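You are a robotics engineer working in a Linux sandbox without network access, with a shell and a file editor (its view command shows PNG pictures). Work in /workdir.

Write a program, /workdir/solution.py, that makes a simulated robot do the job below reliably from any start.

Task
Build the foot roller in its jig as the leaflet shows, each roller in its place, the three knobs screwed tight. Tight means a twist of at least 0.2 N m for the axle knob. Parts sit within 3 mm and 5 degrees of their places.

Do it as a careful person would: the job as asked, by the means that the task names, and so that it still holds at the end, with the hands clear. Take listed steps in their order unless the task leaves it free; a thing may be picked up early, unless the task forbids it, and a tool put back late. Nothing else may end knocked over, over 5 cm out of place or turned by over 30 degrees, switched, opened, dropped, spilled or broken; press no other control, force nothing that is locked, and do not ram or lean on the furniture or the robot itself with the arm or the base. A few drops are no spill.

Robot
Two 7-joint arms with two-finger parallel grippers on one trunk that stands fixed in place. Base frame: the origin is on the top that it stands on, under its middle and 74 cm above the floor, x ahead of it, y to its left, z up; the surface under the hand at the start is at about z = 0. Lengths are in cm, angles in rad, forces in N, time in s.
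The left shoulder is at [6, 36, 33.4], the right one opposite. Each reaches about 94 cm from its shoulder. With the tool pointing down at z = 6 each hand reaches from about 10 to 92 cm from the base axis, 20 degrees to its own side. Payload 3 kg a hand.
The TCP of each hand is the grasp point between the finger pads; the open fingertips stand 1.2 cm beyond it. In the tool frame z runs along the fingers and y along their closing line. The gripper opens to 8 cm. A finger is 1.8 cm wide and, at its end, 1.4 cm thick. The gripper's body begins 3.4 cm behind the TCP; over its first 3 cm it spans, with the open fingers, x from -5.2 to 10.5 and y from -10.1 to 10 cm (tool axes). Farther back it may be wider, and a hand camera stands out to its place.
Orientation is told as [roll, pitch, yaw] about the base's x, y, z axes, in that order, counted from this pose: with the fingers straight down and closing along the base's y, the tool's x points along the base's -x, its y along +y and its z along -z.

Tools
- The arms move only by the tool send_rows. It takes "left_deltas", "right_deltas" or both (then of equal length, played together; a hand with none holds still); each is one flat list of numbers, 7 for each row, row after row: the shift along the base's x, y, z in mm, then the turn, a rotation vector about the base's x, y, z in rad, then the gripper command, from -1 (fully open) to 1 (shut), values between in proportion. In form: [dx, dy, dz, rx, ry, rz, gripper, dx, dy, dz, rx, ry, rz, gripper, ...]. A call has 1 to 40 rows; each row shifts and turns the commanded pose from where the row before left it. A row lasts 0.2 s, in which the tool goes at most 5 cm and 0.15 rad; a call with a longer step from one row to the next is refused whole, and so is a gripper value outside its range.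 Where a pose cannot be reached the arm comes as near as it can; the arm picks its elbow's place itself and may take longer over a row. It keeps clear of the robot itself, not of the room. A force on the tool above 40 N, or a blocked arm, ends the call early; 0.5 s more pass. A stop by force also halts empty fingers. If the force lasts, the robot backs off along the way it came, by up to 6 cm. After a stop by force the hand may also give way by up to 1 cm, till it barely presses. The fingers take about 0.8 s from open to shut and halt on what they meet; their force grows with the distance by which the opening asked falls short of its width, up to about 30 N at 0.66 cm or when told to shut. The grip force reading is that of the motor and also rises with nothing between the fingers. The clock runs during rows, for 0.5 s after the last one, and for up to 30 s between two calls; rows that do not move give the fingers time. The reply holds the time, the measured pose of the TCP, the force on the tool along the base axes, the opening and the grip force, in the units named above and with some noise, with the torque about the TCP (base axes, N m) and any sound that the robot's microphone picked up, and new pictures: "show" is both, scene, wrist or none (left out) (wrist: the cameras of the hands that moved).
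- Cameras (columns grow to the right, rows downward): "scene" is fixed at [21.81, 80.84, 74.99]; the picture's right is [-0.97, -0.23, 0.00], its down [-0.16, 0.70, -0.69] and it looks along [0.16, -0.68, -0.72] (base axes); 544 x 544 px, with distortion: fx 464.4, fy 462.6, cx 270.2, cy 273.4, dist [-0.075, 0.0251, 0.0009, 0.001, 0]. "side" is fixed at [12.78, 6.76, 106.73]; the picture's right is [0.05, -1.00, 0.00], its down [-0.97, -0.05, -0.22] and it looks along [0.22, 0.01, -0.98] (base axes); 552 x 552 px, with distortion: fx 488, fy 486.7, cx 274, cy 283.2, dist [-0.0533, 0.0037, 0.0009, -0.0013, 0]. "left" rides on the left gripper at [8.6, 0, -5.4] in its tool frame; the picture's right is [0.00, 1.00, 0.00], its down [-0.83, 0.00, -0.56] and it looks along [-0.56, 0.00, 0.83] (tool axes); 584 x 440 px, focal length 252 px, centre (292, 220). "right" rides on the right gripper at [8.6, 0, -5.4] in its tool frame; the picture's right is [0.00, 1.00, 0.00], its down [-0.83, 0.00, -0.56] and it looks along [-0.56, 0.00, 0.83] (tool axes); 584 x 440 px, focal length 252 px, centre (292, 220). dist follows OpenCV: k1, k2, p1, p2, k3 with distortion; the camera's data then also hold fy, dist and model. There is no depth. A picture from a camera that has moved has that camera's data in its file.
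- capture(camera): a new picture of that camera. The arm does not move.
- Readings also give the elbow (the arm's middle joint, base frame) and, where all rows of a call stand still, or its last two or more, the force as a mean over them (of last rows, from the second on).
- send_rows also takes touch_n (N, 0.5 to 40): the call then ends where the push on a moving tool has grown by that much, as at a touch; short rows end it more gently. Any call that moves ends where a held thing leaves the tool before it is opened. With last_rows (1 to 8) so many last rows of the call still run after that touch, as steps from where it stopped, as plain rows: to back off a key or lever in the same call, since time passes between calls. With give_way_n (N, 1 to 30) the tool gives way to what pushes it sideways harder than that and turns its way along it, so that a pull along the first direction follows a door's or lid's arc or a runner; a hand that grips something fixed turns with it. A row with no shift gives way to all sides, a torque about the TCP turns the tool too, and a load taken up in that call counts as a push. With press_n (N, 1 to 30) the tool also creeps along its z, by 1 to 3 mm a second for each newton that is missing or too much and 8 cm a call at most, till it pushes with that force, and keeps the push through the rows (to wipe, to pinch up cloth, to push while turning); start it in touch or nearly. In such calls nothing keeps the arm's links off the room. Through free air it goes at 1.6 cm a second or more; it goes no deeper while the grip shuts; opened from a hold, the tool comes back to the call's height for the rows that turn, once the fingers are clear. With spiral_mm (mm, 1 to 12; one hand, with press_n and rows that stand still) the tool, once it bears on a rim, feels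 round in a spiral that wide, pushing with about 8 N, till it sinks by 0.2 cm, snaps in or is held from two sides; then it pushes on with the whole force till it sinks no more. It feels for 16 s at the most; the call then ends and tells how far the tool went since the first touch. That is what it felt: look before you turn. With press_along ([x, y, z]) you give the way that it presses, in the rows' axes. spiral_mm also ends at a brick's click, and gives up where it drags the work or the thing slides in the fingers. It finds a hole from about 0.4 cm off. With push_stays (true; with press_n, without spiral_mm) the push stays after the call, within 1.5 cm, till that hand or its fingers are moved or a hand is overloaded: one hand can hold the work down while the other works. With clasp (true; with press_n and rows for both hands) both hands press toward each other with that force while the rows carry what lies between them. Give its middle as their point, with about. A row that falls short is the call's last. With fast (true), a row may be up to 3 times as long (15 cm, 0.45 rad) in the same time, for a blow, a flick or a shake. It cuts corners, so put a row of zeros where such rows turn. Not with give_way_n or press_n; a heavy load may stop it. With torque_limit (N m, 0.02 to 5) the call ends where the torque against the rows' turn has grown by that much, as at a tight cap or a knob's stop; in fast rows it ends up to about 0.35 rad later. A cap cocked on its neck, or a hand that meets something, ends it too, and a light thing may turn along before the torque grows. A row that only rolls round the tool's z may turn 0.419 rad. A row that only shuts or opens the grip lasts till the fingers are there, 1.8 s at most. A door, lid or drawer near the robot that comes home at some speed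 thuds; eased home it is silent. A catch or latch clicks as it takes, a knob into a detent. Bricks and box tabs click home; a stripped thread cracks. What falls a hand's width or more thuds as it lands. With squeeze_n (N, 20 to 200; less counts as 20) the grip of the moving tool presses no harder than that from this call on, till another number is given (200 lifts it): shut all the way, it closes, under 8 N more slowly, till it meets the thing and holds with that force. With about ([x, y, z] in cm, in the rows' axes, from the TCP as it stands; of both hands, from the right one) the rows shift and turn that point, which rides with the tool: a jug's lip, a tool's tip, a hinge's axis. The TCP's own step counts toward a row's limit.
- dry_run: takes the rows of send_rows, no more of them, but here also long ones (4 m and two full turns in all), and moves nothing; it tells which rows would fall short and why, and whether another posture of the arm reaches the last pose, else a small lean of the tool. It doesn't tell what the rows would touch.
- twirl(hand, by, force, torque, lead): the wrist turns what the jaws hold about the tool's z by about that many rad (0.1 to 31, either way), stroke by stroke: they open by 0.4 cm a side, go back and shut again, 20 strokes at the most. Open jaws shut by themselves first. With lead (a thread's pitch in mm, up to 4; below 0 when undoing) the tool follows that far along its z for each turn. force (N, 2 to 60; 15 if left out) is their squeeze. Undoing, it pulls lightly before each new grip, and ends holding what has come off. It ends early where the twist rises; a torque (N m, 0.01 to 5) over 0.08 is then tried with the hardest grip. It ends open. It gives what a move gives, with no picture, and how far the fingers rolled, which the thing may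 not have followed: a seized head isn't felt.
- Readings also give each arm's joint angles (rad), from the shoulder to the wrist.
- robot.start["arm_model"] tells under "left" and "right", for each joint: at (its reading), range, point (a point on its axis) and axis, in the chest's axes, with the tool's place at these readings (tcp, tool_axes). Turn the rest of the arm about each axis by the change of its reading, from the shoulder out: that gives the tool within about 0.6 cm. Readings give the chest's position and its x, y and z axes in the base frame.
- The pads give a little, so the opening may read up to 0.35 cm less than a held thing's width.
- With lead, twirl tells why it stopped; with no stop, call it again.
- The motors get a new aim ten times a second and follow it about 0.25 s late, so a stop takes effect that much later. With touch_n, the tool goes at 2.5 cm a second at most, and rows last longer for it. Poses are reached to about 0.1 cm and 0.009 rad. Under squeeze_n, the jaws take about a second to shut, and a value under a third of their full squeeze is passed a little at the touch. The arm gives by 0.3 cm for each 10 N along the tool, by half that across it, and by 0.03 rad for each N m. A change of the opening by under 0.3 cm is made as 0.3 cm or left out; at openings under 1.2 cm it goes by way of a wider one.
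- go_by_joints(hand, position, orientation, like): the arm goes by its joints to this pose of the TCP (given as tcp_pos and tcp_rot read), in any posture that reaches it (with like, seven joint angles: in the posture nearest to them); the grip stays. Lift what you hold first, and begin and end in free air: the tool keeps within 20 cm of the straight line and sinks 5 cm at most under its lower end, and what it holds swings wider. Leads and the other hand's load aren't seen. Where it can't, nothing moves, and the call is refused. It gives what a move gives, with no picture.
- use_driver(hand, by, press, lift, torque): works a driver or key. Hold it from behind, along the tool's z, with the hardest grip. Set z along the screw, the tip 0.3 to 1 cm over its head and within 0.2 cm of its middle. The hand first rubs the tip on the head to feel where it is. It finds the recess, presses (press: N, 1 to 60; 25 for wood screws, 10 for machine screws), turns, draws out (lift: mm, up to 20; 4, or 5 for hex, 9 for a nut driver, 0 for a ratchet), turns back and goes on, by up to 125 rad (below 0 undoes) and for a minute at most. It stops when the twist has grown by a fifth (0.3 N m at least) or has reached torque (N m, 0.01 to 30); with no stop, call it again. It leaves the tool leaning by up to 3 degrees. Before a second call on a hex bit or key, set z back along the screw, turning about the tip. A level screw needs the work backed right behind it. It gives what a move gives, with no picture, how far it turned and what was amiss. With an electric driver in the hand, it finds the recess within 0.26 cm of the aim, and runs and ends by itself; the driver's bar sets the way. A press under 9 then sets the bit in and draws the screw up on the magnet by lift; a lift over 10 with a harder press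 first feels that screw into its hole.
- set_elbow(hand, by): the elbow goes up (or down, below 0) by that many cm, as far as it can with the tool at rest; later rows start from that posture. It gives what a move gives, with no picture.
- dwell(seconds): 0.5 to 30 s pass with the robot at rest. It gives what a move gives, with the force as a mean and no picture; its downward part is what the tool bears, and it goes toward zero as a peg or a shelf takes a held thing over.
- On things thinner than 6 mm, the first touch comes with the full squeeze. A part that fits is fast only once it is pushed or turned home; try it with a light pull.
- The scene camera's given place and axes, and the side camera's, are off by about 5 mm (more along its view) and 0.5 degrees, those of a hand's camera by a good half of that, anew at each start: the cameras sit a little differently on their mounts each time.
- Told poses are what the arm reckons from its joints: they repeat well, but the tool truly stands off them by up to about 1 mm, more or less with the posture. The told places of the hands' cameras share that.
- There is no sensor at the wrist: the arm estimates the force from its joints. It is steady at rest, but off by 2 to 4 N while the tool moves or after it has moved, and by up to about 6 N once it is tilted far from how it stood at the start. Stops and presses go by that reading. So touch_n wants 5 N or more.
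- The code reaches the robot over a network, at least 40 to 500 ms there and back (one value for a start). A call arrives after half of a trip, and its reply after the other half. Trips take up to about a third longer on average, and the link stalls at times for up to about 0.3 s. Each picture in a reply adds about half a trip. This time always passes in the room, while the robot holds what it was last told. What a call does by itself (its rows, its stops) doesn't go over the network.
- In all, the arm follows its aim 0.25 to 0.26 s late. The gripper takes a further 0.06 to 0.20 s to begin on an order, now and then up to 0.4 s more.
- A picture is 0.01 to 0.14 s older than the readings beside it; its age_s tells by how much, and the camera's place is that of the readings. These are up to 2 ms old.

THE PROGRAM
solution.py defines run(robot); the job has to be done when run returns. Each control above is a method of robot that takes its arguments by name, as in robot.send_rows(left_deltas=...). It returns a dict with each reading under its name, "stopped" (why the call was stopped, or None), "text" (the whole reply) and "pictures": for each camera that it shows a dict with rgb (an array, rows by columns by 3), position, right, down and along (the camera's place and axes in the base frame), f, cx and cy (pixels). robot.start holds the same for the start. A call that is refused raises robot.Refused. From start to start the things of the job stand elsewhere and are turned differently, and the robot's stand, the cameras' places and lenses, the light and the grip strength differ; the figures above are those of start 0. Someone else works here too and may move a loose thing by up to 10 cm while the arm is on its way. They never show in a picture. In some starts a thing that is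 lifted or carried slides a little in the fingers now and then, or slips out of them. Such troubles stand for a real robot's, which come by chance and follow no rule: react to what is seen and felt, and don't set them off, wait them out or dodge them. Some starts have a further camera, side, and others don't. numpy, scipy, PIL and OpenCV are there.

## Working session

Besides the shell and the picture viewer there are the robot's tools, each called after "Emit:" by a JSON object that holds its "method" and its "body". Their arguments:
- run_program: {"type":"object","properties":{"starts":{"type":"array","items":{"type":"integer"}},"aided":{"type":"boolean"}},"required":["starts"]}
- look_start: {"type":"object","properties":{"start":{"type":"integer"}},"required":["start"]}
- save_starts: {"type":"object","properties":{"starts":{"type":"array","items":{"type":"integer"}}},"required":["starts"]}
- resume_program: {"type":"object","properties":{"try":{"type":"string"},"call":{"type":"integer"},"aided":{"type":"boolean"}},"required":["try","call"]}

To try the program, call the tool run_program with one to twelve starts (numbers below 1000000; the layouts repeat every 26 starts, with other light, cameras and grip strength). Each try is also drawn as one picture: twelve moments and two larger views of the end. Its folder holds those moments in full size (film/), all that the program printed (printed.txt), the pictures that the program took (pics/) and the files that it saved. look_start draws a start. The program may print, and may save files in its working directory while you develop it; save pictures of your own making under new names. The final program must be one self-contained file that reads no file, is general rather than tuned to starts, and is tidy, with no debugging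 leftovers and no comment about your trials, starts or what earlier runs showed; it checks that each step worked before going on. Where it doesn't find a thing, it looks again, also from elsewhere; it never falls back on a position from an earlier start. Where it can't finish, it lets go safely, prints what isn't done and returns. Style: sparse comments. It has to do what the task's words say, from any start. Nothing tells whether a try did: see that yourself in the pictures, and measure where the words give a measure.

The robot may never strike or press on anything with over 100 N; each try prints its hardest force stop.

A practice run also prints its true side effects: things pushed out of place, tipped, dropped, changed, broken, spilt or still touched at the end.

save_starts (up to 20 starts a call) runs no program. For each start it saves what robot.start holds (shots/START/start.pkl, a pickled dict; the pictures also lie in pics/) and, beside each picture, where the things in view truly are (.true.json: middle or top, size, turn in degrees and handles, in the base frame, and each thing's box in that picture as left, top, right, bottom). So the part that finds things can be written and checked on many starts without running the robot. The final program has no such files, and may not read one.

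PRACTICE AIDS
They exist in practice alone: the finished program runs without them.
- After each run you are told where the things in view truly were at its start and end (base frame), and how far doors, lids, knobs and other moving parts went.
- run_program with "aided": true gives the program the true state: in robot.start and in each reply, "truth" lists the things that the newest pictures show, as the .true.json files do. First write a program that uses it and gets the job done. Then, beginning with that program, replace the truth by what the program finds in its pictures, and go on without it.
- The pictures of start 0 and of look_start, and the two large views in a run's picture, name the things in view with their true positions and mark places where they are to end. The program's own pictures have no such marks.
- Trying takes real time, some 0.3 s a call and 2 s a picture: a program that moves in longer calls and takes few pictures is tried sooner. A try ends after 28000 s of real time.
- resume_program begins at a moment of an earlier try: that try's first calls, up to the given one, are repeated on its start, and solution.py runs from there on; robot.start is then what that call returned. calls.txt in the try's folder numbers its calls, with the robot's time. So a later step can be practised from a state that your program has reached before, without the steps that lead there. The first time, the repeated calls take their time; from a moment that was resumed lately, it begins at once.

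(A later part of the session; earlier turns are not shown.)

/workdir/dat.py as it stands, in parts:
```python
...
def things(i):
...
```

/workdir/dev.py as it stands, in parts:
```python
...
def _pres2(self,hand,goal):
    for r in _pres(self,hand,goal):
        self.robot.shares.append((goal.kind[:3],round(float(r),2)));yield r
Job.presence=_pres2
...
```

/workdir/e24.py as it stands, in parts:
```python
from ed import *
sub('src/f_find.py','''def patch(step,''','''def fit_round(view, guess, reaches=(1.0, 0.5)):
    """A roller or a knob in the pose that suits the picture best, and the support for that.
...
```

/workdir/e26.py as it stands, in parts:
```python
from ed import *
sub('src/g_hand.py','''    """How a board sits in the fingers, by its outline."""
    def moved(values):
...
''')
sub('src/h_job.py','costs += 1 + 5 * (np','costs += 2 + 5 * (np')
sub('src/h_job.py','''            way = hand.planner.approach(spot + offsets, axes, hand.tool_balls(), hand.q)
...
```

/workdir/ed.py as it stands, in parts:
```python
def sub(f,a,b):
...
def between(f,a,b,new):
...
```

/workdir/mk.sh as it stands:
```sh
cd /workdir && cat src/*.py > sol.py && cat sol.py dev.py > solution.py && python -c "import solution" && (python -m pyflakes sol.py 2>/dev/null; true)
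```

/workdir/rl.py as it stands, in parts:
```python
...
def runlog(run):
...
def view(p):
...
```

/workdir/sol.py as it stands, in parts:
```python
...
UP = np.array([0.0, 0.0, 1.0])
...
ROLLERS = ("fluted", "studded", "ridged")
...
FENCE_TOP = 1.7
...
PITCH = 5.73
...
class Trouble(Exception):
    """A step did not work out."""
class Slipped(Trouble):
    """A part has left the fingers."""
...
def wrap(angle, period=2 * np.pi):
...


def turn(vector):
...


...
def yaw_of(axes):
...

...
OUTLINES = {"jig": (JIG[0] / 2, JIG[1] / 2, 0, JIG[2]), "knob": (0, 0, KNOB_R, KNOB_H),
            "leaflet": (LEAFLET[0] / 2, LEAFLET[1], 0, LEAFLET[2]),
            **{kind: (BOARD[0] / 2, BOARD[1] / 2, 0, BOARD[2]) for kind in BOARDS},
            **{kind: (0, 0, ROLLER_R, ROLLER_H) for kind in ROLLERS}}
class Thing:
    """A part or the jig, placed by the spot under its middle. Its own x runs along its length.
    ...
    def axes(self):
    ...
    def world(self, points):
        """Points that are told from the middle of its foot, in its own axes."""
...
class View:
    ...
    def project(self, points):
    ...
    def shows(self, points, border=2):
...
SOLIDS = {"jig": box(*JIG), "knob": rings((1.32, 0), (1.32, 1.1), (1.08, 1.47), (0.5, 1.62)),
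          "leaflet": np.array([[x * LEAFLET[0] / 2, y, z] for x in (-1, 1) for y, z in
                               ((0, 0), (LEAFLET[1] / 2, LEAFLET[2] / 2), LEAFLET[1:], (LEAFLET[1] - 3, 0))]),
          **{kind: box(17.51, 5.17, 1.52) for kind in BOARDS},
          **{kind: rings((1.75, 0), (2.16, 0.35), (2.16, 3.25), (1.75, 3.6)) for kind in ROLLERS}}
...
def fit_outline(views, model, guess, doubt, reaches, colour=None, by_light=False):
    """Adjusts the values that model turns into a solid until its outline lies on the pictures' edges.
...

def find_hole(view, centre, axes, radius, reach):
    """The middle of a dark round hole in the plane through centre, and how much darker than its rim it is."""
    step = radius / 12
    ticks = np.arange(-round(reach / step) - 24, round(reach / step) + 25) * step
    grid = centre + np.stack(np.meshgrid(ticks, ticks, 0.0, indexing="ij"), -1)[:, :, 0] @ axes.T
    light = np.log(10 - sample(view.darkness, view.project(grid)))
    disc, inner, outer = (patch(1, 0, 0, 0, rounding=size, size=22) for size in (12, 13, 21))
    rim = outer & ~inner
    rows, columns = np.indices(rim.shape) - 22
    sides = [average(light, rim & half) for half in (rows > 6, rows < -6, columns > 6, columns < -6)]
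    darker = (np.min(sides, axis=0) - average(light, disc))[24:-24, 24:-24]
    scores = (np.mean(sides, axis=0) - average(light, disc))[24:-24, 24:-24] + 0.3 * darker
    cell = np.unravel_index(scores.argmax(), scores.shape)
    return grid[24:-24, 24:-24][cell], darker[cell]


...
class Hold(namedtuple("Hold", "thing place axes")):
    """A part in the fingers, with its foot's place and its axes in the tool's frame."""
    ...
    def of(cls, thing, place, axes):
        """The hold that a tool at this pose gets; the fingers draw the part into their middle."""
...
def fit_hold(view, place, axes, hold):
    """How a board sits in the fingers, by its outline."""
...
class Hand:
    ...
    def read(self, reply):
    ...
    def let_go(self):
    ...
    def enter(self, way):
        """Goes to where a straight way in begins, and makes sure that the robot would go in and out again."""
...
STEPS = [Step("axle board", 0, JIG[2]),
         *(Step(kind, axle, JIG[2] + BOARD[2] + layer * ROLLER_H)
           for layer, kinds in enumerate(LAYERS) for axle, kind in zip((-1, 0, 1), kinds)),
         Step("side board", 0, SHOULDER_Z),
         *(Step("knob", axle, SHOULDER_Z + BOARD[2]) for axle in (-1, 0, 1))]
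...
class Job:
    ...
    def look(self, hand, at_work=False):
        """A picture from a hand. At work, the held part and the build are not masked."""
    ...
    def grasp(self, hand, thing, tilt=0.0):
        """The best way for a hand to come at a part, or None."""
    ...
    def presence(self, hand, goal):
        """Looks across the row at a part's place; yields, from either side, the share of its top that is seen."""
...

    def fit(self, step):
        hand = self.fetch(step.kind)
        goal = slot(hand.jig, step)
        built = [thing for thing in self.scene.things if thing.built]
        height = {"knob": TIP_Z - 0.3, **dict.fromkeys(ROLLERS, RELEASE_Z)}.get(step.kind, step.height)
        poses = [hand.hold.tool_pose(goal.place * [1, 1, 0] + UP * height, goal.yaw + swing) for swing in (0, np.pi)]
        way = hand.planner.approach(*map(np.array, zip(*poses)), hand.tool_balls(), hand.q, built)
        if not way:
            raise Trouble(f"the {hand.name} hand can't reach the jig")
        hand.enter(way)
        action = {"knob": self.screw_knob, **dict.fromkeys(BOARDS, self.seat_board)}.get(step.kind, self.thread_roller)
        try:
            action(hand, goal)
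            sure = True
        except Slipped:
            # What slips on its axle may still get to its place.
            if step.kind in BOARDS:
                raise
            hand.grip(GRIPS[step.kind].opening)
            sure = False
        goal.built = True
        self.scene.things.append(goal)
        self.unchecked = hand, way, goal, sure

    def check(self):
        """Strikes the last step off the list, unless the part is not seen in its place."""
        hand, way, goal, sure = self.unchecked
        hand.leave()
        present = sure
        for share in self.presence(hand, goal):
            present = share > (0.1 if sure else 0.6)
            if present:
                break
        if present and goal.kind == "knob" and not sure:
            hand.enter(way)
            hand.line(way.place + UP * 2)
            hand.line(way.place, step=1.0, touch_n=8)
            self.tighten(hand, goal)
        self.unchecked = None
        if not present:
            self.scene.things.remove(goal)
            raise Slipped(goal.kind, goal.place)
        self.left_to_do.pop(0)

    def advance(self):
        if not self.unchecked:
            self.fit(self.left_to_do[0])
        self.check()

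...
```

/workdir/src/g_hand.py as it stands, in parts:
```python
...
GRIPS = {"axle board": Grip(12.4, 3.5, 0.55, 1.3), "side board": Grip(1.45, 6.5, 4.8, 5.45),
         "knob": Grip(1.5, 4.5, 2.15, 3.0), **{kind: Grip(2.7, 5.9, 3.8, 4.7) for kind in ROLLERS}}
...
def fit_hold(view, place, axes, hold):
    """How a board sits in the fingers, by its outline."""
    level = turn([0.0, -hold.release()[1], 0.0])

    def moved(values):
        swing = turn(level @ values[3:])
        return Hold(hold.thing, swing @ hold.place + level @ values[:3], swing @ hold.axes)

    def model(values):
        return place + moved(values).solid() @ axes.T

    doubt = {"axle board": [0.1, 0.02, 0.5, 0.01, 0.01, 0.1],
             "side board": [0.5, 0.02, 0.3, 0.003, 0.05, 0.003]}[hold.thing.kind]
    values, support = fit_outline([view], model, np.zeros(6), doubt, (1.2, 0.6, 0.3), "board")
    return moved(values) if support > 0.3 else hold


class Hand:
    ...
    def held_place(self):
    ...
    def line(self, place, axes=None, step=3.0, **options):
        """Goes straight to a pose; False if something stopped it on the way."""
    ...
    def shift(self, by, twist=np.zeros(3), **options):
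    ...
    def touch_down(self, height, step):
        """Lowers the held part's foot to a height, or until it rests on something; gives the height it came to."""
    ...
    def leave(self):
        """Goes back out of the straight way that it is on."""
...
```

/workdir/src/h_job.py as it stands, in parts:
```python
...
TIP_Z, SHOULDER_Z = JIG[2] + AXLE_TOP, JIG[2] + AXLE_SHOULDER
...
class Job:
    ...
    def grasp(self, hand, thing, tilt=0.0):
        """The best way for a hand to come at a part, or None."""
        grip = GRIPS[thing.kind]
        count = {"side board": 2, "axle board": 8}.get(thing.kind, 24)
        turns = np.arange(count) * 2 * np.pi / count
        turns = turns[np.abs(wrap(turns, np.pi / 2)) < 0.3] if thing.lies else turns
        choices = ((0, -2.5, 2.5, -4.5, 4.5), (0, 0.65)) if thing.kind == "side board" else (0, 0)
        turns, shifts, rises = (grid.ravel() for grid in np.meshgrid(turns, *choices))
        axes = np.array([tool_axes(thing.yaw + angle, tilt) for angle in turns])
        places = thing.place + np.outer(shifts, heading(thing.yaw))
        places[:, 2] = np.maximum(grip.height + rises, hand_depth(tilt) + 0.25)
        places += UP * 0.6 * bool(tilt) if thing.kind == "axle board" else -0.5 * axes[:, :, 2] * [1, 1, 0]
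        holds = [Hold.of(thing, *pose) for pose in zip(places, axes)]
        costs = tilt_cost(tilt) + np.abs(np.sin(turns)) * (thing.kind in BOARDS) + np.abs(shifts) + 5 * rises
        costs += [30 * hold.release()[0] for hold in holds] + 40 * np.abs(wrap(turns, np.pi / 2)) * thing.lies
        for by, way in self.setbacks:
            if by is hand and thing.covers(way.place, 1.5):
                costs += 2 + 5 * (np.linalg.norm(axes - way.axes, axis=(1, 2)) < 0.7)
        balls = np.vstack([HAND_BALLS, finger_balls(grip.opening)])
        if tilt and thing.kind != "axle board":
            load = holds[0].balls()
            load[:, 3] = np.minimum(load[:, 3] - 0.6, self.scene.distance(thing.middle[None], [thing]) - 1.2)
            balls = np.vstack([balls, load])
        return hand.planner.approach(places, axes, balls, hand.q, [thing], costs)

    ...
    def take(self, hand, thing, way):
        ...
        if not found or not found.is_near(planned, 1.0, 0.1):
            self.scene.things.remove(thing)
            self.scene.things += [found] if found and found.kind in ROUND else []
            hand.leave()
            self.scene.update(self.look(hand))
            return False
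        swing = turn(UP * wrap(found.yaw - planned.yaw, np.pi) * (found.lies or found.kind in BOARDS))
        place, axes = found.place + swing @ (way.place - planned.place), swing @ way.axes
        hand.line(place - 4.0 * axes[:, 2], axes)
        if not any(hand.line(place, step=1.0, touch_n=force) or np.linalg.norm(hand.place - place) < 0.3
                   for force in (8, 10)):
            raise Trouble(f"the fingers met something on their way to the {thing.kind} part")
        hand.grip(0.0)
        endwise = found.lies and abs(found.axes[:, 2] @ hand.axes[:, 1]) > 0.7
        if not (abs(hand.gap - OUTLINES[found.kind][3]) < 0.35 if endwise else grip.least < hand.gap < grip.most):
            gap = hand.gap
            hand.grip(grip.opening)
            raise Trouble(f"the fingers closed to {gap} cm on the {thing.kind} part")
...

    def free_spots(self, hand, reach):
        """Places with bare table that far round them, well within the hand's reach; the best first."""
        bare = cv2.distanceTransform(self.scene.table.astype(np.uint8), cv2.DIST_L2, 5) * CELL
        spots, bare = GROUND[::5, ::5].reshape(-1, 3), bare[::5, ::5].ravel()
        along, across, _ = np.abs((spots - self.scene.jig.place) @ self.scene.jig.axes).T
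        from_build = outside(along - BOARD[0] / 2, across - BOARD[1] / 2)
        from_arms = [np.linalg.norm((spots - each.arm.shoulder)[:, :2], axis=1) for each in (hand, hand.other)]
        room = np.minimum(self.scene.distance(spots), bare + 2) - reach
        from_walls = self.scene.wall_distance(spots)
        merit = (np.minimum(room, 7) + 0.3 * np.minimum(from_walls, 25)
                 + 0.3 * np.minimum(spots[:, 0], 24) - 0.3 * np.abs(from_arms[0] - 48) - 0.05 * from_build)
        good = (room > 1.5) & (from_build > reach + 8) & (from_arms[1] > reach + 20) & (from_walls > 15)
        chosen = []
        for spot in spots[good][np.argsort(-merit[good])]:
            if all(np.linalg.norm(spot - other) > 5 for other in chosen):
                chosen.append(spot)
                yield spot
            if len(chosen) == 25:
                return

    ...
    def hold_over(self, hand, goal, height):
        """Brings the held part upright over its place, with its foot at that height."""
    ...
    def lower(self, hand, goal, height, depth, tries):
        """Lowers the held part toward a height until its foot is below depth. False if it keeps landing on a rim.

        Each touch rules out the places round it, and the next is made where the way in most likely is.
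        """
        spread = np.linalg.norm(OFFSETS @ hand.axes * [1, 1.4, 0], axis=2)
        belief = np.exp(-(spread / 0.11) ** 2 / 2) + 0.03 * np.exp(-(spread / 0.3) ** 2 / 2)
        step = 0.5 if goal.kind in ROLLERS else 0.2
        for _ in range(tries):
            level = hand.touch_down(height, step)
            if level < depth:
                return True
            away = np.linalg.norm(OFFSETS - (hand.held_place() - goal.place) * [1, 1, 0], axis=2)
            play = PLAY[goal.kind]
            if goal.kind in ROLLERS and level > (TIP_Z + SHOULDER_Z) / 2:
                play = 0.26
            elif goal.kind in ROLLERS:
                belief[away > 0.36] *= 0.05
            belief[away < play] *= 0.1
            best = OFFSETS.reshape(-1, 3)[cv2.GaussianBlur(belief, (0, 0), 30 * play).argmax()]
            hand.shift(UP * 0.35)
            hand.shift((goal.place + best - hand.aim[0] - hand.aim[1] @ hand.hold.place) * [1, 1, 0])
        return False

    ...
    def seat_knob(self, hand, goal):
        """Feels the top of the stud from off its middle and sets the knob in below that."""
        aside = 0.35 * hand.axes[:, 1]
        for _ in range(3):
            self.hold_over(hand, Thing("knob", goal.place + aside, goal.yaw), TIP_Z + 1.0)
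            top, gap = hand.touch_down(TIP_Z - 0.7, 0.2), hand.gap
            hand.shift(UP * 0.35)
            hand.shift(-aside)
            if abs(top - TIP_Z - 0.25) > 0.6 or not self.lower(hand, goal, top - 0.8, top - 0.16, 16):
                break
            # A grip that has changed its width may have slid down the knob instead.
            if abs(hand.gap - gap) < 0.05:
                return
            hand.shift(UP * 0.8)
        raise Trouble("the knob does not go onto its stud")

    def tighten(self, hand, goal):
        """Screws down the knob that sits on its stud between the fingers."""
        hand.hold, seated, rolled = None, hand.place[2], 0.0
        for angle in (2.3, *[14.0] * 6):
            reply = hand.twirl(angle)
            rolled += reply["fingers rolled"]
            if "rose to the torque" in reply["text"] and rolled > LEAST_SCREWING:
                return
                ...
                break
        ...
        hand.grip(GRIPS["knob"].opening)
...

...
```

```bash
cd /workdir && cat cl.py t51.py lg.sh sm.sh; grep -n "does not take\|twirl" runs/026_start53/out.txt 2>/dev/null | head -20; ls runs/026_start53 runs | head -120
```

```text
import pickle,sys,numpy as np
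np.set_printoptions(precision=2,suppress=True,linewidth=200)
C=pickle.load(open(f'runs/{sys.argv[1]}/calls.pkl','rb'))
for n,name,tag,k,r,aims in C:
    if int(sys.argv[2])<=n<=int(sys.argv[3]):
        h=k.get('hand') or k.get('camera') or ('left' if 'left_deltas' in k else 'right')
        if h+'_tcp_pos' in r: print(n,name[:6],k.get('touch_n',''),r['t'],r[h+'_tcp_pos'],r[h+'_tcp_rot'],r[h+'_finger_gap'],r[h+'_ft_force'],r[h+'_moment'],(r.get('stopped') or '')[-30:])
import pickle,sys,numpy as np
np.set_printoptions(precision=2,suppress=True,linewidth=200)
C=pickle.load(open(f'runs/{sys.argv[1]}/calls.pkl','rb'))
for i,(n,name,tag,k,r,aims) in enumerate(C):
    if int(sys.argv[2])<=n<=int(sys.argv[3]) and name=='send_rows':
        h='left' if 'left_deltas' in k else 'right';d=np.array(k[h+'_deltas']).reshape(-1,7)
        print(n,k.get('touch_n',' '),'d',d[:,:3].sum(0)/10,'aim',C[i+1][5][h=='right'][0],'tcp',r[h+'_tcp_pos'],r[h+'_tcp_rot'],r[h+'_ft_force'])
f=/workdir/runs/$1_start$2/out.txt
echo "== $2"; sed -e 's/stopped in row [0-9]* ([a-z]* hand): the force on the tool changed.*/touch/' -e 's/[a-z]* joints allow a turn about the tool.s z of: \[[^]]*\]//' -e 's/ cpu[0-9]*//' -e 's/ F\[[^]]*\]//' -e 's/send_rows //' $f | cut -c1-${3:-200}
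# summary of a run batch: sh sm.sh 022
for d in /workdir/runs/$1_start*; do s=${d##*start}; echo "== $s: $(grep -c 'take -> False' $d/out.txt) false, $(grep -c REFUSED $d/out.txt) refused, $(grep -c 'send_rows' $d/out.txt) touches, $(grep -c 'is built' $d/out.txt) built, $(grep '^END' $d/out.txt | sed 's/cpu \([0-9]*\)[.0-9]*/cpu \1/')"; grep "Trying again\|Stopped\|Traceback\|Error\|LEAFLET\|DRY" $d/out.txt | sed 's/Trying again: //; s/ part slipped out of the fingers/ SLIP/' | cut -c1-140 | uniq -c | tr -s ' ' | tr '\n' ';'; echo; done | grep -v '^$'
47:  #319 twirl {'by': 2.3} [37.48 -9.85 16.98] F[1.7, -0.3, -0.4] gap 4.09 fingers rolled: 2.304 strokes: 2
48:  #321 twirl {'by': 14.0} [37.43 -9.74 16.65] F[0.9, -0.8, 0.1] gap 4.14 fingers rolled: 13.998 strokes: 6
49:  #323 twirl {'by': 14.0} [37.42 -9.76 16.44] F[0.2, -1.2, -0.3] gap 4.2 fingers rolled: 13.998 strokes: 6
50:  #325 twirl {'by': 14.0} [37.45 -9.76 16.41] F[0.7, -0.1, -1.4] gap 4.22 fingers rolled: 7.522 strokes: 5 stopped: the twist at the wrist rose to the torque asked for
57:  #350 twirl {'by': 2.3} [37.53 -3.98 17.01] F[0.1, -1.0, -0.8] gap 3.91 fingers rolled: 2.304 strokes: 2
58:  #352 twirl {'by': 14.0} [37.47 -3.98 16.71] F[0.8, -1.3, -0.4] gap 3.93 fingers rolled: 13.998 strokes: 6
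59:  #354 twirl {'by': 14.0} [37.43 -3.97 16.54] F[0.0, -0.7, 0.1] gap 4.07 fingers rolled: 13.998 strokes: 6
60:  #356 twirl {'by': 14.0} [37.42 -3.96 16.42] F[0.7, 0.2, -1.0] gap 4.12 fingers rolled: 7.662 strokes: 5 stopped: the twist at the wrist rose to the torque asked for
69:  #400 twirl {'by': 2.3} [37.41  1.74 17.31] F[0.1, -0.4, -0.8] gap 4.2 fingers rolled: 2.304 strokes: 2
70:  #401 twirl {'by': -12.304} [37.45  1.79 17.51] F[1.3, 0.1, -0.3] gap 4.14 fingers rolled: -12.305 strokes: 6
runs:
003_start0
004_start0
005_start0
006_start0
007_start0
008_start0
009_start17
009_start23
009_start8
010_start29
010_start32
010_start34
010_start35
010_start38
010_start39
010_start40
010_start43
010_start44
010_start46
010_start47
010_start49
011_start0
011_start1
012_start0
012_start1
013_start0
013_start1
013_start16
013_start18
013_start19
013_start21
013_start3
013_start4
013_start6
013_start9
014_start0
015_start16
016_start1
016_start10
016_start12
016_start18
016_start21
016_start3
016_start6
016_start9
017_start0
017_start12
017_start6
018_start6
019_start15
019_start2
019_start7
020_start15
020_start7
021_start21
021_start7
022_start1
022_start11
022_start13
022_start14
022_start20
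022_start5
023_start22
023_start24
023_start25
023_start26
023_start28
023_start30
023_start33
023_start36
023_start41
023_start42
023_start45
023_start55
024_start25
025_start25
026_start24
026_start25
026_start41
026_start50
026_start53
026_start57
026_start60
026_start63
026_start66
026_start69
026_start72
026_start75
027_start30
027_start42
027_start53
027_start60
027_start69
027_start72

runs/026_start53:
calls.pkl
calls.txt
film
film.png
log.pkl
out.txt
pics
printed.txt
solution.py
```

```bash
cd /workdir && python3 t51.py 026_start53 385 400; python3 cl.py 026_start53 399 403; echo; python3 t51.py 026_start53 310 319;  python3 t51.py 026_start53 342 350; cat t52.py
```

```text
386   d [ 0.07 -0.01 -0.8 ] aim [46.07 15.99  5.5 ] tcp [46.06, 15.92, 5.5] [0.0, 0.0, -2.88] [0.7, -0.5, 0.6]
387 8 d [ 0.  0. -4.] aim [46.07 15.99  1.5 ] tcp [46.07, 15.99, 1.49] [-0.002, 0.0, -2.88] [0.5, -0.3, 0.4]
388   d [0. 0. 0.] aim [46.07 15.99  1.5 ] tcp [46.07, 15.99, 1.51] [0.0, 0.0, -2.88] [0.6, -0.5, 0.6]
389   d [0. 0. 1.] aim [46.07 15.99  2.5 ] tcp [46.02, 16.01, 2.46] [-0.002, 0.0, -2.88] [1.4, -1.4, -0.8]
390   d [ 0.  0. 20.] aim [46.07 15.99 22.5 ] tcp [46.02, 15.99, 22.54] [-0.002, 0.0, -2.88] [0.0, 0.0, -1.2]
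393   d [ 0.35  0.   -5.2 ] aim [37.79  1.73 18.36] tcp [37.84, 1.72, 18.34] [-0.002, 0.002, -1.567] [1.6, -1.1, 0.1]
394 6 d [ 0.    0.   -1.68] aim [37.79  1.73 17.33] tcp [37.8, 1.66, 17.33] [-0.002, 0.002, -1.567] [1.1, -1.0, 0.4]
395 9 d [ 0.    0.   -0.67] aim [37.79  1.73 17.33] tcp [37.83, 1.65, 17.33] [-0.002, 0.002, -1.567] [0.4, 0.0, 0.1]
396   d [0.   0.   0.35] aim [37.79  1.73 17.68] tcp [37.84, 1.64, 17.65] [0.0, 0.002, -1.567] [0.6, -0.2, -1.7]
397   d [-0.35 -0.    0.  ] aim [37.44  1.73 17.68] tcp [37.45, 1.71, 17.73] [0.0, 0.001, -1.569] [0.7, -0.6, 0.3]
398 6 d [ 0.   0.  -1.2] aim [37.44  1.73 17.29] tcp [37.47, 1.74, 17.29] [-0.002, 0.002, -1.567] [-0.4, 0.2, 0.0]
399 9 d [ 0.    0.   -0.76] aim [37.44  1.73 17.09] tcp [37.5, 1.79, 17.09] [-0.001, 0.004, -1.569] [0.2, 0.0, -4.5]
399 send_r 9 875.5 [37.5, 1.79, 17.09] [-0.001, 0.004, -1.569] 2.67 [0.2, 0.0, -4.5] [0.16, -0.02, 0.19] , as far along as the tool got
400 twirl  883.0 [37.41, 1.74, 17.31] [-0.003, 0.0, 2.417] 4.2 [0.1, -0.4, -0.8] [0.13, 0.03, 0.13] 
401 twirl  944.4 [37.45, 1.79, 17.51] [0.002, -0.017, -1.035] 4.14 [1.3, 0.1, -0.3] [0.03, 0.29, 0.18] 
402 send_r  945.7 [37.45, 1.79, 17.51] [0.002, -0.017, -1.035] 4.54 [1.2, 0.2, -0.3] [0.02, 0.28, 0.18] 
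403 send_r  946.9 [37.39, 1.8, 23.57] [0.002, -0.017, -1.035] 4.54 [0.6, -0.3, -1.1] [0.08, 0.21, -0.01] 

312   d [ 0.35  0.01 -5.2 ] aim [37.85 -9.72 18.31] tcp [37.86, -9.77, 18.33] [0.004, 0.0, -1.567] [0.7, -0.7, -0.5]
313 6 d [ 0.    0.   -1.72] aim [37.85 -9.72 17.29] tcp [37.82, -9.71, 17.29] [0.002, 0.0, -1.567] [0.2, -0.4, 1.4]
314 9 d [ 0.    0.   -0.68] aim [37.85 -9.72 17.29] tcp [37.84, -9.73, 17.29] [0.002, 0.0, -1.567] [-0.5, 0.0, 0.8]
315   d [0.   0.   0.35] aim [37.85 -9.72 17.64] tcp [37.87, -9.74, 17.66] [0.003, 0.0, -1.567] [0.4, -0.4, -1.0]
316   d [-0.35 -0.   -0.  ] aim [37.5  -9.72 17.64] tcp [37.51, -9.74, 17.62] [0.003, 0.0, -1.567] [1.7, -0.5, -0.4]
317 6 d [ 0.    0.   -1.13] aim [37.5  -9.72 17.01] tcp [37.49, -9.77, 17.01] [0.002, 0.0, -1.567] [0.0, 1.0, 1.1]
318 9 d [ 0.    0.   -0.52] aim [37.5  -9.72 17.01] tcp [37.49, -9.78, 17.01] [0.002, 0.0, -1.567] [0.4, 0.4, 0.8]
343   d [ 0.35 -0.01 -5.2 ] aim [37.82 -3.98 18.35] tcp [37.82, -3.94, 18.34] [0.0, -0.002, -1.568] [-0.1, -0.8, -0.7]
344 6 d [ 0.    0.   -1.69] aim [37.82 -3.98 17.35] tcp [37.82, -3.98, 17.35] [0.0, -0.002, -1.568] [-0.5, -0.4, -0.2]
345 9 d [ 0.   0.  -0.7] aim [37.82 -3.98 17.35] tcp [37.84, -4.0, 17.35] [0.0, -0.002, -1.568] [1.2, -1.1, -0.3]
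346   d [0.   0.   0.35] aim [37.82 -3.98 17.7 ] tcp [37.86, -4.0, 17.69] [0.0, -0.002, -1.568] [-0.4, -0.1, -0.6]
347   d [-0.35 -0.    0.  ] aim [37.47 -3.98 17.7 ] tcp [37.45, -4.01, 17.67] [0.0, -0.002, -1.568] [0.5, 0.4, -0.9]
348 6 d [ 0.    0.   -1.12] aim [37.47 -3.98 17.27] tcp [37.46, -4.02, 17.27] [0.0, -0.002, -1.568] [1.0, -0.9, -1.0]
349 9 d [ 0.    0.   -0.72] aim [37.47 -3.98 17.04] tcp [37.45, -4.03, 17.04] [0.0, -0.002, -1.568] [-0.9, -0.4, -0.3]
from rl import *
import re
for run in sorted(os.path.basename(d) for d in glob.glob('runs/02[2367]_start*')):
    try: P=runlog(run)
    except Exception as e: continue
    k=[i for i,p in enumerate(P) if p['hold'] and p['hold'][0]=='axle board' and p['tag']=='seat_board']
    if not k: continue
    p=P[k[-1]+1];v=view(p);t=[t for t in p['truth'] if 'axle board' in t['name']][0]
    C=pickle.load(open(f'runs/{run}/calls.pkl','rb'));q=P[k[-1]]
    L=[l for l in open(f'runs/{run}/out.txt') if 'touch_n' in l and q['n']<int(re.search(r'#(\d+)',l)[1])<p['n']]
    lev=[float(re.search(r'\[([^\]]*)\]',l)[1].split()[2]) for l in L]
    g=Thing('axle board',p['jig'][0]+UP*0.8,p['jig'][1])
    def model(x): return g.world(SOLIDS['axle board']@turn(x[3:]).T+x[:3])
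    x,s=fit_outline([v],model,np.zeros(6),[0.3,0.3,0.3,0.003,0.05,0.01],(1.0,0.5,0.3),'board')
    print(run,t['centre'][2],t['tilt'],lev,x[:3],np.degrees(x[3:]),round(s,2))
```

```bash
cd /workdir && cat rl.py && cat > t53.py <<'E'
from rl import *
ims=[]
for run in ('027_start69','027_start30','027_start60','026_start24'):
    P=runlog(run)
    k=[i for i,p in enumerate(P) if p['hold'] and p['hold'][0]=='axle board' and p['tag']=='seat_board']
    p=P[k[-1]+1];v=view(p)
    g=Thing('axle board',p['jig'][0]+UP*0.8,p['jig'][1])
    im=cv2.resize(v.rgb.astype(np.uint8),None,fx=1.5,fy=1.5,interpolation=cv2.INTER_CUBIC)
    for x in (-PITCH,0,PITCH):
        for z in (1.6,6,12.6,15.05):
            q=(v.project(g.world([[x,0,z]]))[0]+0.5)*1.5
            cv2.circle(im,tuple(int(a) for a in q),1,(255,0,0),-1)
    ims.append(im[100:500,140:740])
cv2.imwrite('o.png',np.vstack([np.hstack(ims[:2]),np.hstack(ims[2:])])[...,::-1])
E
python3 t53.py
```

```text
from mont import *; from sol import *
np.set_printoptions(precision=2,suppress=True,linewidth=200)
def runlog(run):
    L=pickle.load(open(f'/workdir/runs/{run}/log.pkl','rb'));P,st=L[:2]
    F=sorted((f for f in glob.glob(f'/workdir/runs/{run}/pics/*.png') if not os.path.basename(f).startswith('000')),key=lambda f:int(os.path.basename(f).split('_')[0]))
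    F=[f for f in F]
    assert len(F)==len(P),(run,len(F),len(P))
    for p,f in zip(P,F): p['file']=int(os.path.basename(f).split('_')[0]);p['run']=run;p['st']=st
    return P
def picture(p): return pic(p['run'],p['file'],p['hand'])
def view(p):
    v=View(picture(p),p['mount']);B=[MAST_BALLS]
    for h,q,g in zip(HANDS,p['q'],p['gaps']):
        c,r,_=Arm(p['st'],h).balls(q,np.vstack([HAND_BALLS,finger_balls(g)]));B.append(np.c_[c[0],r])
    v.cover(np.vstack(B));return v
def true_held(p):
    c=p['place']+p['axes']@(p['hold'][1]+p['hold'][2][:,2]*(7.53 if p['hold'][0]=='axle board' else OUTLINES[p['hold'][0]][3]/2))
    t=min(p['truth'],key=lambda t:np.linalg.norm(np.array(t['centre'])-c));return (np.array(t['centre'])-c)@p['axes'],t
```

View /workdir/o.png

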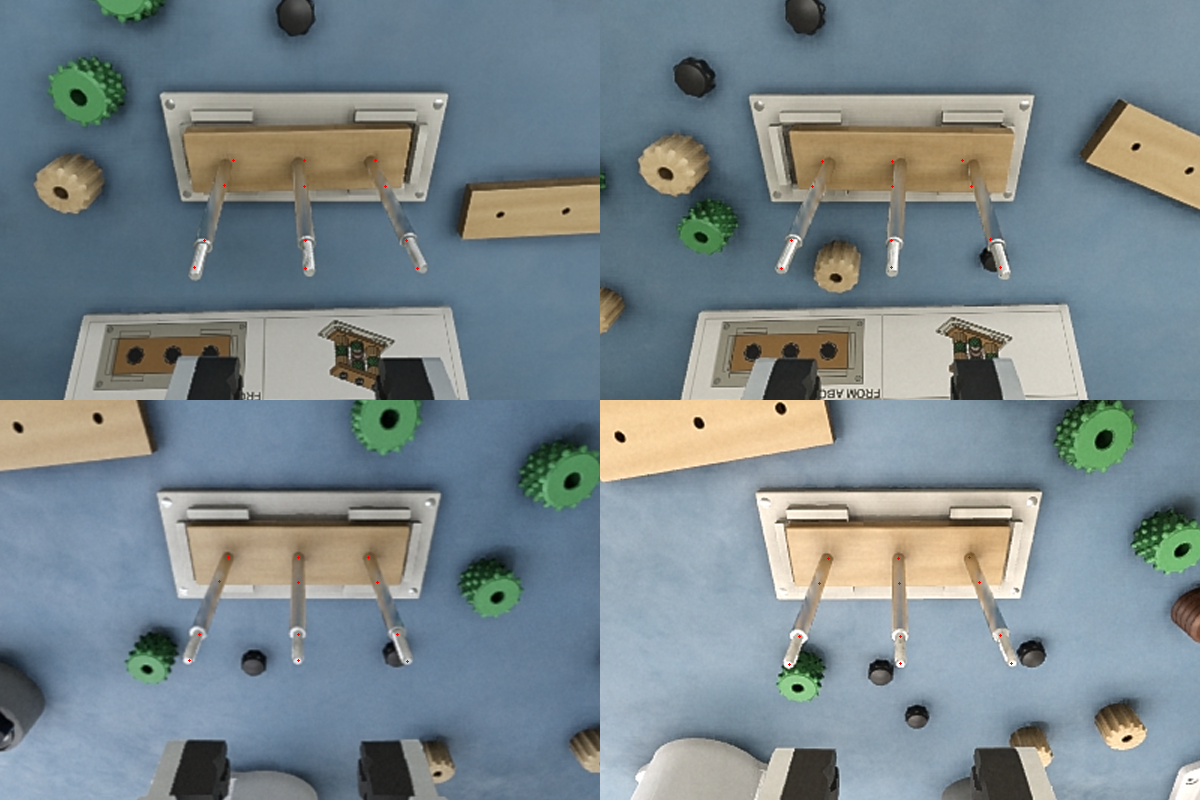

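```bash
cd /workdir && rm -rf src_027 && cp -r src src_027 && cat > e1.py <<'E'
from ed import *
sub('src/g_hand.py','[0.1, 0.02, 0.5, 0.01, 0.01, 0.1]','[0.1, 0.02, 0.5, 0.01, 0.05, 0.1]')
H='src/h_job.py'
sub(H,'''        step = 0.5 if goal.kind in ROLLERS else 0.2
        for _ in range(tries):
            level = hand.touch_down(height, step)
            if level < depth:
                return True
''','''        step, lags = 0.5 if goal.kind in ROLLERS else 0.2, []
        for _ in range(tries):
            level = hand.touch_down(height, step)
            if level < depth:
                return True
            lags.append(hand.held_place() - hand.aim[0] - hand.aim[1] @ hand.hold.place)
''')
sub(H,'''            hand.shift(UP * 0.35)
            hand.shift((goal.place + best - hand.aim[0] - hand.aim[1] @ hand.hold.place) * [1, 1, 0])
''','''            best = goal.place + best - np.mean(lags, axis=0)
            hand.shift(UP * 0.35)
            hand.shift((best - hand.aim[0] - hand.aim[1] @ hand.hold.place) * [1, 1, 0])
''')
between(H,'''        aside = 0.35 * hand.axes[:, 1]
''','''    def tighten(''','''        aside = 0.35 * hand.axes[:, 1]
        self.hold_over(hand, Thing("knob", goal.place + aside, goal.yaw), TIP_Z + 1.0)
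        top = hand.touch_down(TIP_Z - 0.7, 0.2)
        hand.shift(UP * 0.35)
        hand.shift(-aside)
        if abs(top - TIP_Z - 0.05) > 0.4 or not self.lower(hand, goal, top - 0.8, top - 0.16, 16):
            raise Trouble("the knob does not go onto its stud")
        # The thread may have drawn the knob in, and the arm must not pull on it.
        hand.touch_down(top - 0.8, 0.2)

''')
sub(H,'''        places[:, 2] = np.maximum(grip.height''','''        places[:, 2] += np.maximum(grip.height''')
between(H,'''        hand.line(place - 4.0 * axes[:, 2], axes)
''','''    def free_spots(''','''        self.close_on(hand, found, place, axes)
        self.scene.things.remove(thing)
        self.setbacks.pop()
        hand.shift(UP * 1.0)
        hand.leave()
        return True

    def close_on(self, hand, thing, place, axes):
        grip = GRIPS[thing.kind]
        hand.line(place - 4.0 * axes[:, 2], axes)
        if not any(hand.line(place, step=1.0, touch_n=force) or np.linalg.norm(hand.place - place) < 0.3
                   for force in (8, 10)):
            raise Trouble(f"the fingers met something on their way to the {thing.kind} part")
@@BODY@@
''')
E
sed -n 231,248p src/h_job.py; python3 t52.py
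```

```text
        hand.grip(0.0)
        endwise = found.lies and abs(found.axes[:, 2] @ hand.axes[:, 1]) > 0.7
        if not (abs(hand.gap - OUTLINES[found.kind][3]) < 0.35 if endwise else grip.least < hand.gap < grip.most):
            gap = hand.gap
            hand.grip(grip.opening)
            raise Trouble(f"the fingers closed to {gap} cm on the {thing.kind} part")
        if found.kind != "axle board":
            found.yaw += wrap(yaw_of(hand.axes) - found.yaw, np.pi / 2 if found.lies else 2 * np.pi)
        hand.hold = Hold.of(found, hand.place, hand.axes)
        self.scene.things.remove(thing)
        self.setbacks.pop()
        hand.shift(UP * 1.0)
        hand.leave()
        return True

    def free_spots(self, hand, reach):
        """Places with bare table that far round them, well within the hand's reach; the best first."""
        bare = cv2.distanceTransform(self.scene.table.astype(np.uint8), cv2.DIST_L2, 5) * CELL
022_start1 8.3 0 [0.74, 0.74] [ 0.02 -0.03  0.01] [-0.   -0.05  0.03] 0.77
022_start11 8.3 0 [0.81, 0.78] [0.1  0.01 0.  ] [-0.   -0.05 -0.02] 0.79
022_start13 8.3 0 [0.78, 0.68] [-0.04  0.   -0.01] [-0.   -0.41  0.07] 0.69
022_start14 8.3 0 [0.65] [-0.01  0.12 -0.01] [-0.   -1.54  0.15] 0.54
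022_start20 8.3 0 [0.76, 0.78] [ 0.05 -0.01 -0.01] [-0.   -0.38  0.06] 0.78
022_start5 8.3 0 [0.75, 0.71] [ 0.05 -0.01  0.05] [-0.   -0.15  0.01] 0.64
023_start22 8.3 0 [0.78, 0.74] [ 0.02 -0.05  0.01] [-0.   -0.28  0.02] 0.5
023_start24 8.3 0 [0.76, 0.75] [ 0.05  0.03 -0.04] [-0.    0.08  0.01] 0.48
023_start25 8.3 0 [0.65, 0.65] [-0.    0.1  -0.06] [-0.   -0.59  0.08] 0.64
023_start26 8.3 0 [1.12, 1.03] [ 0.05 -0.03 -0.01] [-0.    0.11 -0.01] 0.68
023_start28 8.3 0 [0.68, 0.69] [ 0.01 -0.01 -0.  ] [-0.    0.09 -0.02] 0.64
023_start30 8.3 0 [0.78, 0.76] [ 0.04 -0.08  0.  ] [ 0.01 -0.28 -0.06] 0.8
023_start33 8.3 0 [1.15, 1.05] [ 0.01 -0.01  0.03] [-0.   -0.13  0.  ] 0.65
023_start36 8.3 0 [0.52] [ 0.03  0.   -0.05] [-0.   -0.09  0.03] 0.71
023_start41 8.3 0 [1.16, 1.12] [ 0.07  0.05 -0.01] [-0.    0.81 -0.11] 0.4
023_start42 8.3 0 [1.13, 1.11] [-0.09  0.03 -0.02] [-0.   -0.93  0.1 ] 0.47
023_start45 8.3 0 [0.73, 0.73] [-0.03 -0.06 -0.02] [ 0.    0.07 -0.01] 0.76
023_start55 8.3 0 [1.21, 1.18] [-0.06  0.01 -0.05] [0.   0.17 0.  ] 0.94
026_start24 8.3 0 [0.78, 0.76] [ 0.01  0.08 -0.02] [-0.   -0.65  0.05] 0.5
026_start25 8.3 0 [0.66, 0.66] [ 0.02  0.02 -0.01] [-0.   -0.4   0.08] 0.69
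026_start41 8.3 0 [0.97, 0.93] [ 0.04  0.05 -0.01] [-0.   -0.17  0.02] 0.12
026_start50 8.3 0 [0.7, 0.7] [ 0.02 -0.02 -0.01] [-0.   -0.52  0.07] 0.74
026_start53 8.3 0 [0.75, 0.74] [0.03 0.02 0.01] [-0.01 -0.28  0.05] 0.83
026_start57 8.3 0 [0.77, 0.76] [ 0.12 -0.    0.02] [-0.   -0.06 -0.01] 0.71
026_start63 8.3 0 [1.12, 1.1] [-0.09  0.05  0.04] [-0.   -0.67  0.06] 0.56
026_start66 8.3 0 [0.78, 0.75] [ 0.04 -0.01 -0.1 ] [-0.    0.06 -0.05] 0.59
026_start69 8.3 0 [0.68, 0.66] [-0.06 -0.05 -0.04] [0.01 0.03 0.01] 0.93
026_start72 8.3 0 [] [-0.02  0.04  0.  ] [-0.   -1.54  0.14] 0.6
026_start75 8.3 0 [1.16, 1.12] [-0.02 -0.07 -0.04] [ 0.01  0.   -0.  ] 0.94
027_start30 8.7 3 [1.3, 1.28, 1.12, 1.09] [ 0.67 -0.19  0.15] [ 0.   -2.   -0.06] 0.94
027_start42 8.3 0 [1.07, 1.03] [-0.04 -0.   -0.07] [0.01 0.08 0.01] 0.94
027_start53 8.3 0 [0.75, 0.74] [0.04 0.01 0.05] [-0.   -0.49  0.04] 0.7
027_start60 8.3 0 [0.67, 0.67] [ 0.04 -0.01  0.04] [-0.   -0.17  0.02] 0.67
027_start69 8.7 3 [1.05, 1.04] [-0.44 -0.14  0.14] [0.   2.41 0.18] 0.94
027_start72 8.3 0 [0.88, 0.87] [-0.08 -0.14 -0.07] [ 0.01 -0.25 -0.04] 0.77
```

```bash
cd /workdir && python3 - <<'E'
s=open('e1.py').read()
s=s.replace('''@@BODY@@
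''','''        hand.grip(0.0)
        endwise = thing.lies and abs(thing.axes[:, 2] @ hand.axes[:, 1]) > 0.7
        if not (abs(hand.gap - OUTLINES[thing.kind][3]) < 0.35 if endwise else grip.least < hand.gap < grip.most):
            gap = hand.gap
            hand.grip(grip.opening)
            raise Trouble(f"the fingers closed to {gap} cm on the {thing.kind} part")
        if thing.kind != "axle board":
            thing.yaw += wrap(yaw_of(hand.axes) - thing.yaw, np.pi / 2 if thing.lies else 2 * np.pi)
        hand.hold = Hold.of(thing, hand.place, hand.axes)

''')
s+='''
sub(H,"""        grip, planned = GRIPS[thing.kind], thing
        hand.leave()
        hand.grip(grip.opening)
""","""        planned = thing
        hand.leave()
        hand.grip(GRIPS[thing.kind].opening)
""")
sub(H,"""        place, axes = found.place + swing @ (way.place - planned.place), swing @ way.axes
        self.close_on(hand, found, place, axes)
""","""        self.close_on(hand, found, found.place + swing @ (way.place - planned.place), swing @ way.axes)
""")
sub(H,"""        \\"\\"\\"Looks across the row at a part's place; yields, from either side, the share of its top that is seen.\\"\\"\\"
""","""        \\"\\"\\"Looks across the row at a part's place; yields, from either side, the view and how much of its top shows.\\"\\"\\"
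""")
sub(H,"""                yield np.mean(green > 0.18 if goal.kind == "studded" else ~wooden if goal.kind == "knob" else wooden)
""","""                yield view, np.mean({"studded": green > 0.18, "knob": ~wooden}.get(goal.kind, wooden))

    def check_flat(self, hand, goal, view):
        \\"\\"\\"Takes the axle board out again if it lies off its place, with an end on the jig's fence.\\"\\"\\"
        def placed(points, values):
            return goal.world(points @ turn(values[3:]).T + values[:3])

        values, support = fit_outline([view], lambda values: placed(SOLIDS[goal.kind], values), np.zeros(6),
                                      [0.3, 0.3, 0.3, 0.003, 0.05, 0.01], (1.0, 0.5, 0.3), "board")
        if abs(values[0]) < 0.24 or support < 0.3:
            return
        reach = UP * GRIPS[goal.kind].height
        board = Thing(goal.kind, placed(reach, values) - reach + UP * 0.3, goal.yaw)
        self.scene.things.remove(goal)
        self.scene.things.append(board)
        try:
            way = self.grasp(hand, board)
            if not way:
                raise Trouble(f"the {hand.name} hand can't reach the jig")
            hand.enter(way)
            self.close_on(hand, board, way.place, way.axes)
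        finally:
            self.scene.things.remove(board)
            self.scene.things += [] if hand.hold else [goal]
        self.unchecked = None
        raise Trouble("the axle board does not lie flat in the jig")
""")
sub(H,"""        for share in self.presence(hand, goal):
            present = share > (0.1 if sure else 0.6)
            if present:
                break
""","""        for view, share in self.presence(hand, goal):
            present = share > (0.1 if sure else 0.6)
            if present and goal.kind == "axle board":
                self.check_flat(hand, goal, view)
            if present:
                break
""")
'''
open('e1.py','w').write(s)
E
python3 e1.py && sed -i 's/self.robot.shares.append((goal.kind\[:3\],round(float(r),2)));yield r/self.robot.shares.append((goal.kind[:3],round(float(r[1]),2)));yield r/' dev.py && cp dev.py dev_plain.py && sh mk.sh && awk 'length>120' sol.py
```

```text
(no output)
```

```bash
cd /workdir && cat > e2.py <<'E'
from ed import *
H='src/h_job.py'
between(H,'''    def check_flat(self''','''    def fit(self, step)''','')
sub('src/f_find.py','''def find_hole(view''','''def lies_flat(view, board):
    """Whether the axle board is down in the jig; one that is off along its length has an end on the fence."""
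    values, support = fit_outline([view], lambda v: board.world(SOLIDS[board.kind] @ turn(v[3:]).T + v[:3]),
                                  np.zeros(6), [0.3, 0.3, 0.3, 0.003, 0.05, 0.01], (1.0, 0.5, 0.3), "board")
    return abs(values[0]) < 0.24 or support < 0.3


def find_hole(view''')
between(H,'''        present = sure
''','''    def advance(''','''        present, flat = sure, True
        for view, share in self.presence(hand, goal):
            present = share > (0.1 if sure else 0.6)
            if present:
                flat = goal.kind != "axle board" or lies_flat(view, goal)
                break
        if not flat:
            hand.enter(way)
            self.close_on(hand, goal, way.place + UP * 0.4, way.axes)
        elif present and goal.kind == "knob" and not sure:
            hand.enter(way)
            hand.line(way.place + UP * 2)
            hand.line(way.place, step=1.0, touch_n=8)
            self.tighten(hand, goal)
        self.unchecked = None
        if not (present and flat):
            self.scene.things.remove(goal)
            raise Slipped(goal.kind, goal.place) if flat else Trouble("the axle board lies askew in the jig")
        self.left_to_do.pop(0)

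''')
E
python3 e2.py && sh mk.sh && awk 'length>120' sol.py; sed -n '/def check(self)/,/def advance/p' src/h_job.py; sh lg.sh 027 69 | head -40
```

```text
    def check(self):
        """Strikes the last step off the list, unless the part is not seen in its place."""
        hand, way, goal, sure = self.unchecked
        hand.leave()
        present, flat = sure, True
        for view, share in self.presence(hand, goal):
            present = share > (0.1 if sure else 0.6)
            if present:
                flat = goal.kind != "axle board" or lies_flat(view, goal)
                break
        if not flat:
            hand.enter(way)
            self.close_on(hand, goal, way.place + UP * 0.4, way.axes)
        elif present and goal.kind == "knob" and not sure:
            hand.enter(way)
            hand.line(way.place + UP * 2)
            hand.line(way.place, step=1.0, touch_n=8)
            self.tighten(hand, goal)
        self.unchecked = None
        if not (present and flat):
            self.scene.things.remove(goal)
            raise Slipped(goal.kind, goal.place) if flat else Trouble("the axle board lies askew in the jig")
        self.left_to_do.pop(0)

    def advance(self):
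== 69
#0 t0 pic0 survey
#14 t27 pic4 calibrate left
  mount [-2.19 -2.72  5.24] [ 0.08 -0.28 -0.14] (array([37.51, 15.95,  0.  ]), np.float64(90.04))
#28 t58 pic10 calibrate right
  mount [-1.18  2.83 -0.6 ] [-0.15  0.03  0.05] (array([37.5 , 15.98,  0.  ]), np.float64(90.1))
  missing set() 15
#42 t87 pic16 take right knob@[44.82 23.71] cost0.7 tilt0.00 yaw0.0
#53 t106 pic18 set_aside right
#60 t120 pic18 fit axle board,0,0.8
#60 t120 pic18 take left axle board@[26.67 50.97] cost6.8 tilt0.30 yaw-2.2
  #76 pic21 inhand axle board err(tool) [-0.12  0.01 -0.01] tilt 3 yaw -90.0 vs 90.2
  #78 {'touch_n': 6} [37.54 15.95  1.05] gap 0.95 touch
  #79 {'touch_n': 9} [37.54 15.97  1.04] gap 0.95 touch
#83 t157 pic22 fit fluted,-1,2.4
#83 t157 pic22 take right fluted@[ 41.7  -17.36] cost0.0 tilt0.00 yaw0.0
#103 t189 pic25 fit studded,0,2.4
#103 t189 pic25 take right studded@[25.44  4.5 ] cost0.1 tilt0.00 yaw-3.1
#122 t219 pic28 fit fluted,1,2.4
#122 t219 pic28 take right fluted@[39.85 -3.95] cost0.1 tilt0.00 yaw-2.9
#143 t254 pic31 fit studded,-1,6.0
#143 t254 pic31 take left studded@[32.26  0.01] cost0.1 tilt0.00 yaw-1.0
#164 t287 pic34 fit ridged,0,6.0
#164 t287 pic34 take left ridged@[ 15.87 -19.34] cost1.4 tilt0.00 yaw-2.1
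  #180 {'touch_n': 6} [37.51 15.94 13.58] gap 4.35 touch
#185 t320 pic37 fit studded,1,6.0
#185 t320 pic37 take left studded@[ 37.66 -27.79] cost0.2 tilt0.00 yaw-1.6
#205 t353 pic40 fit fluted,-1,9.6
#205 t353 pic40 take left fluted@[22.75 -8.48] cost0.1 tilt0.00 yaw0.0
  #220 {'touch_n': 6} [37.53 10.15 10.41] gap 4.34 touch
#225 t385 pic43 fit studded,0,9.6
#225 t385 pic43 take right studded@[22.52 35.2 ] cost6.2 tilt0.00 yaw-3.1
#248 t427 pic46 fit fluted,1,9.6
#248 t427 pic46 take right fluted@[11.3   4.83] cost9.4 tilt0.60 yaw-2.4
#260 t446 pic48 set_aside right
  #266 {'touch_n': 6} [44.04 -5.99 -0.02] gap 4.35 touch
  #267 {'touch_n': 9} [44.06 -5.96 -0.02] gap 4.35 touch
#269 t463 pic48 take left fluted@[44. -6.] cost0.1 tilt0.00 yaw-0.8
  #286 {'touch_n': 6} [37.51 21.7  13.34] gap 4.35 touch
  #287 {'touch_n': 9} [37.52 21.72 13.29] gap 4.35 touch
```

```bash
cd /workdir && cp dev_plain.py dev.py && cat >> dev.py <<'E'
_seat=Job.seat_board;_n=[0]
def _seat2(self,hand,goal):
    _n[0]+=1
    if _n[0]>1: return _seat(self,hand,goal)
    hand.hold=fit_hold(self.look(hand,at_work=True),hand.place,hand.axes,hand.hold)
    off=0.3 if hand.name=='left' else 0.5
    self.hold_over(hand,Thing(goal.kind,goal.place+off*goal.axes[:,0],goal.yaw),FENCE_TOP+0.7)
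    print('INJECT',off,hand.touch_down(0.3,0.2));hand.let_go()
Job.seat_board=_seat2
del STEPS[2:]
_lf=lies_flat
def lies_flat(view,board):
    print('FLAT',fit_outline([view], lambda v: board.world(SOLIDS[board.kind] @ turn(v[3:]).T + v[:3]),np.zeros(6), [0.3, 0.3, 0.3, 0.003, 0.05, 0.01], (1.0, 0.5, 0.3), "board"))
    return _lf(view,board)
E
sh mk.sh
```

```text
(no output)
```

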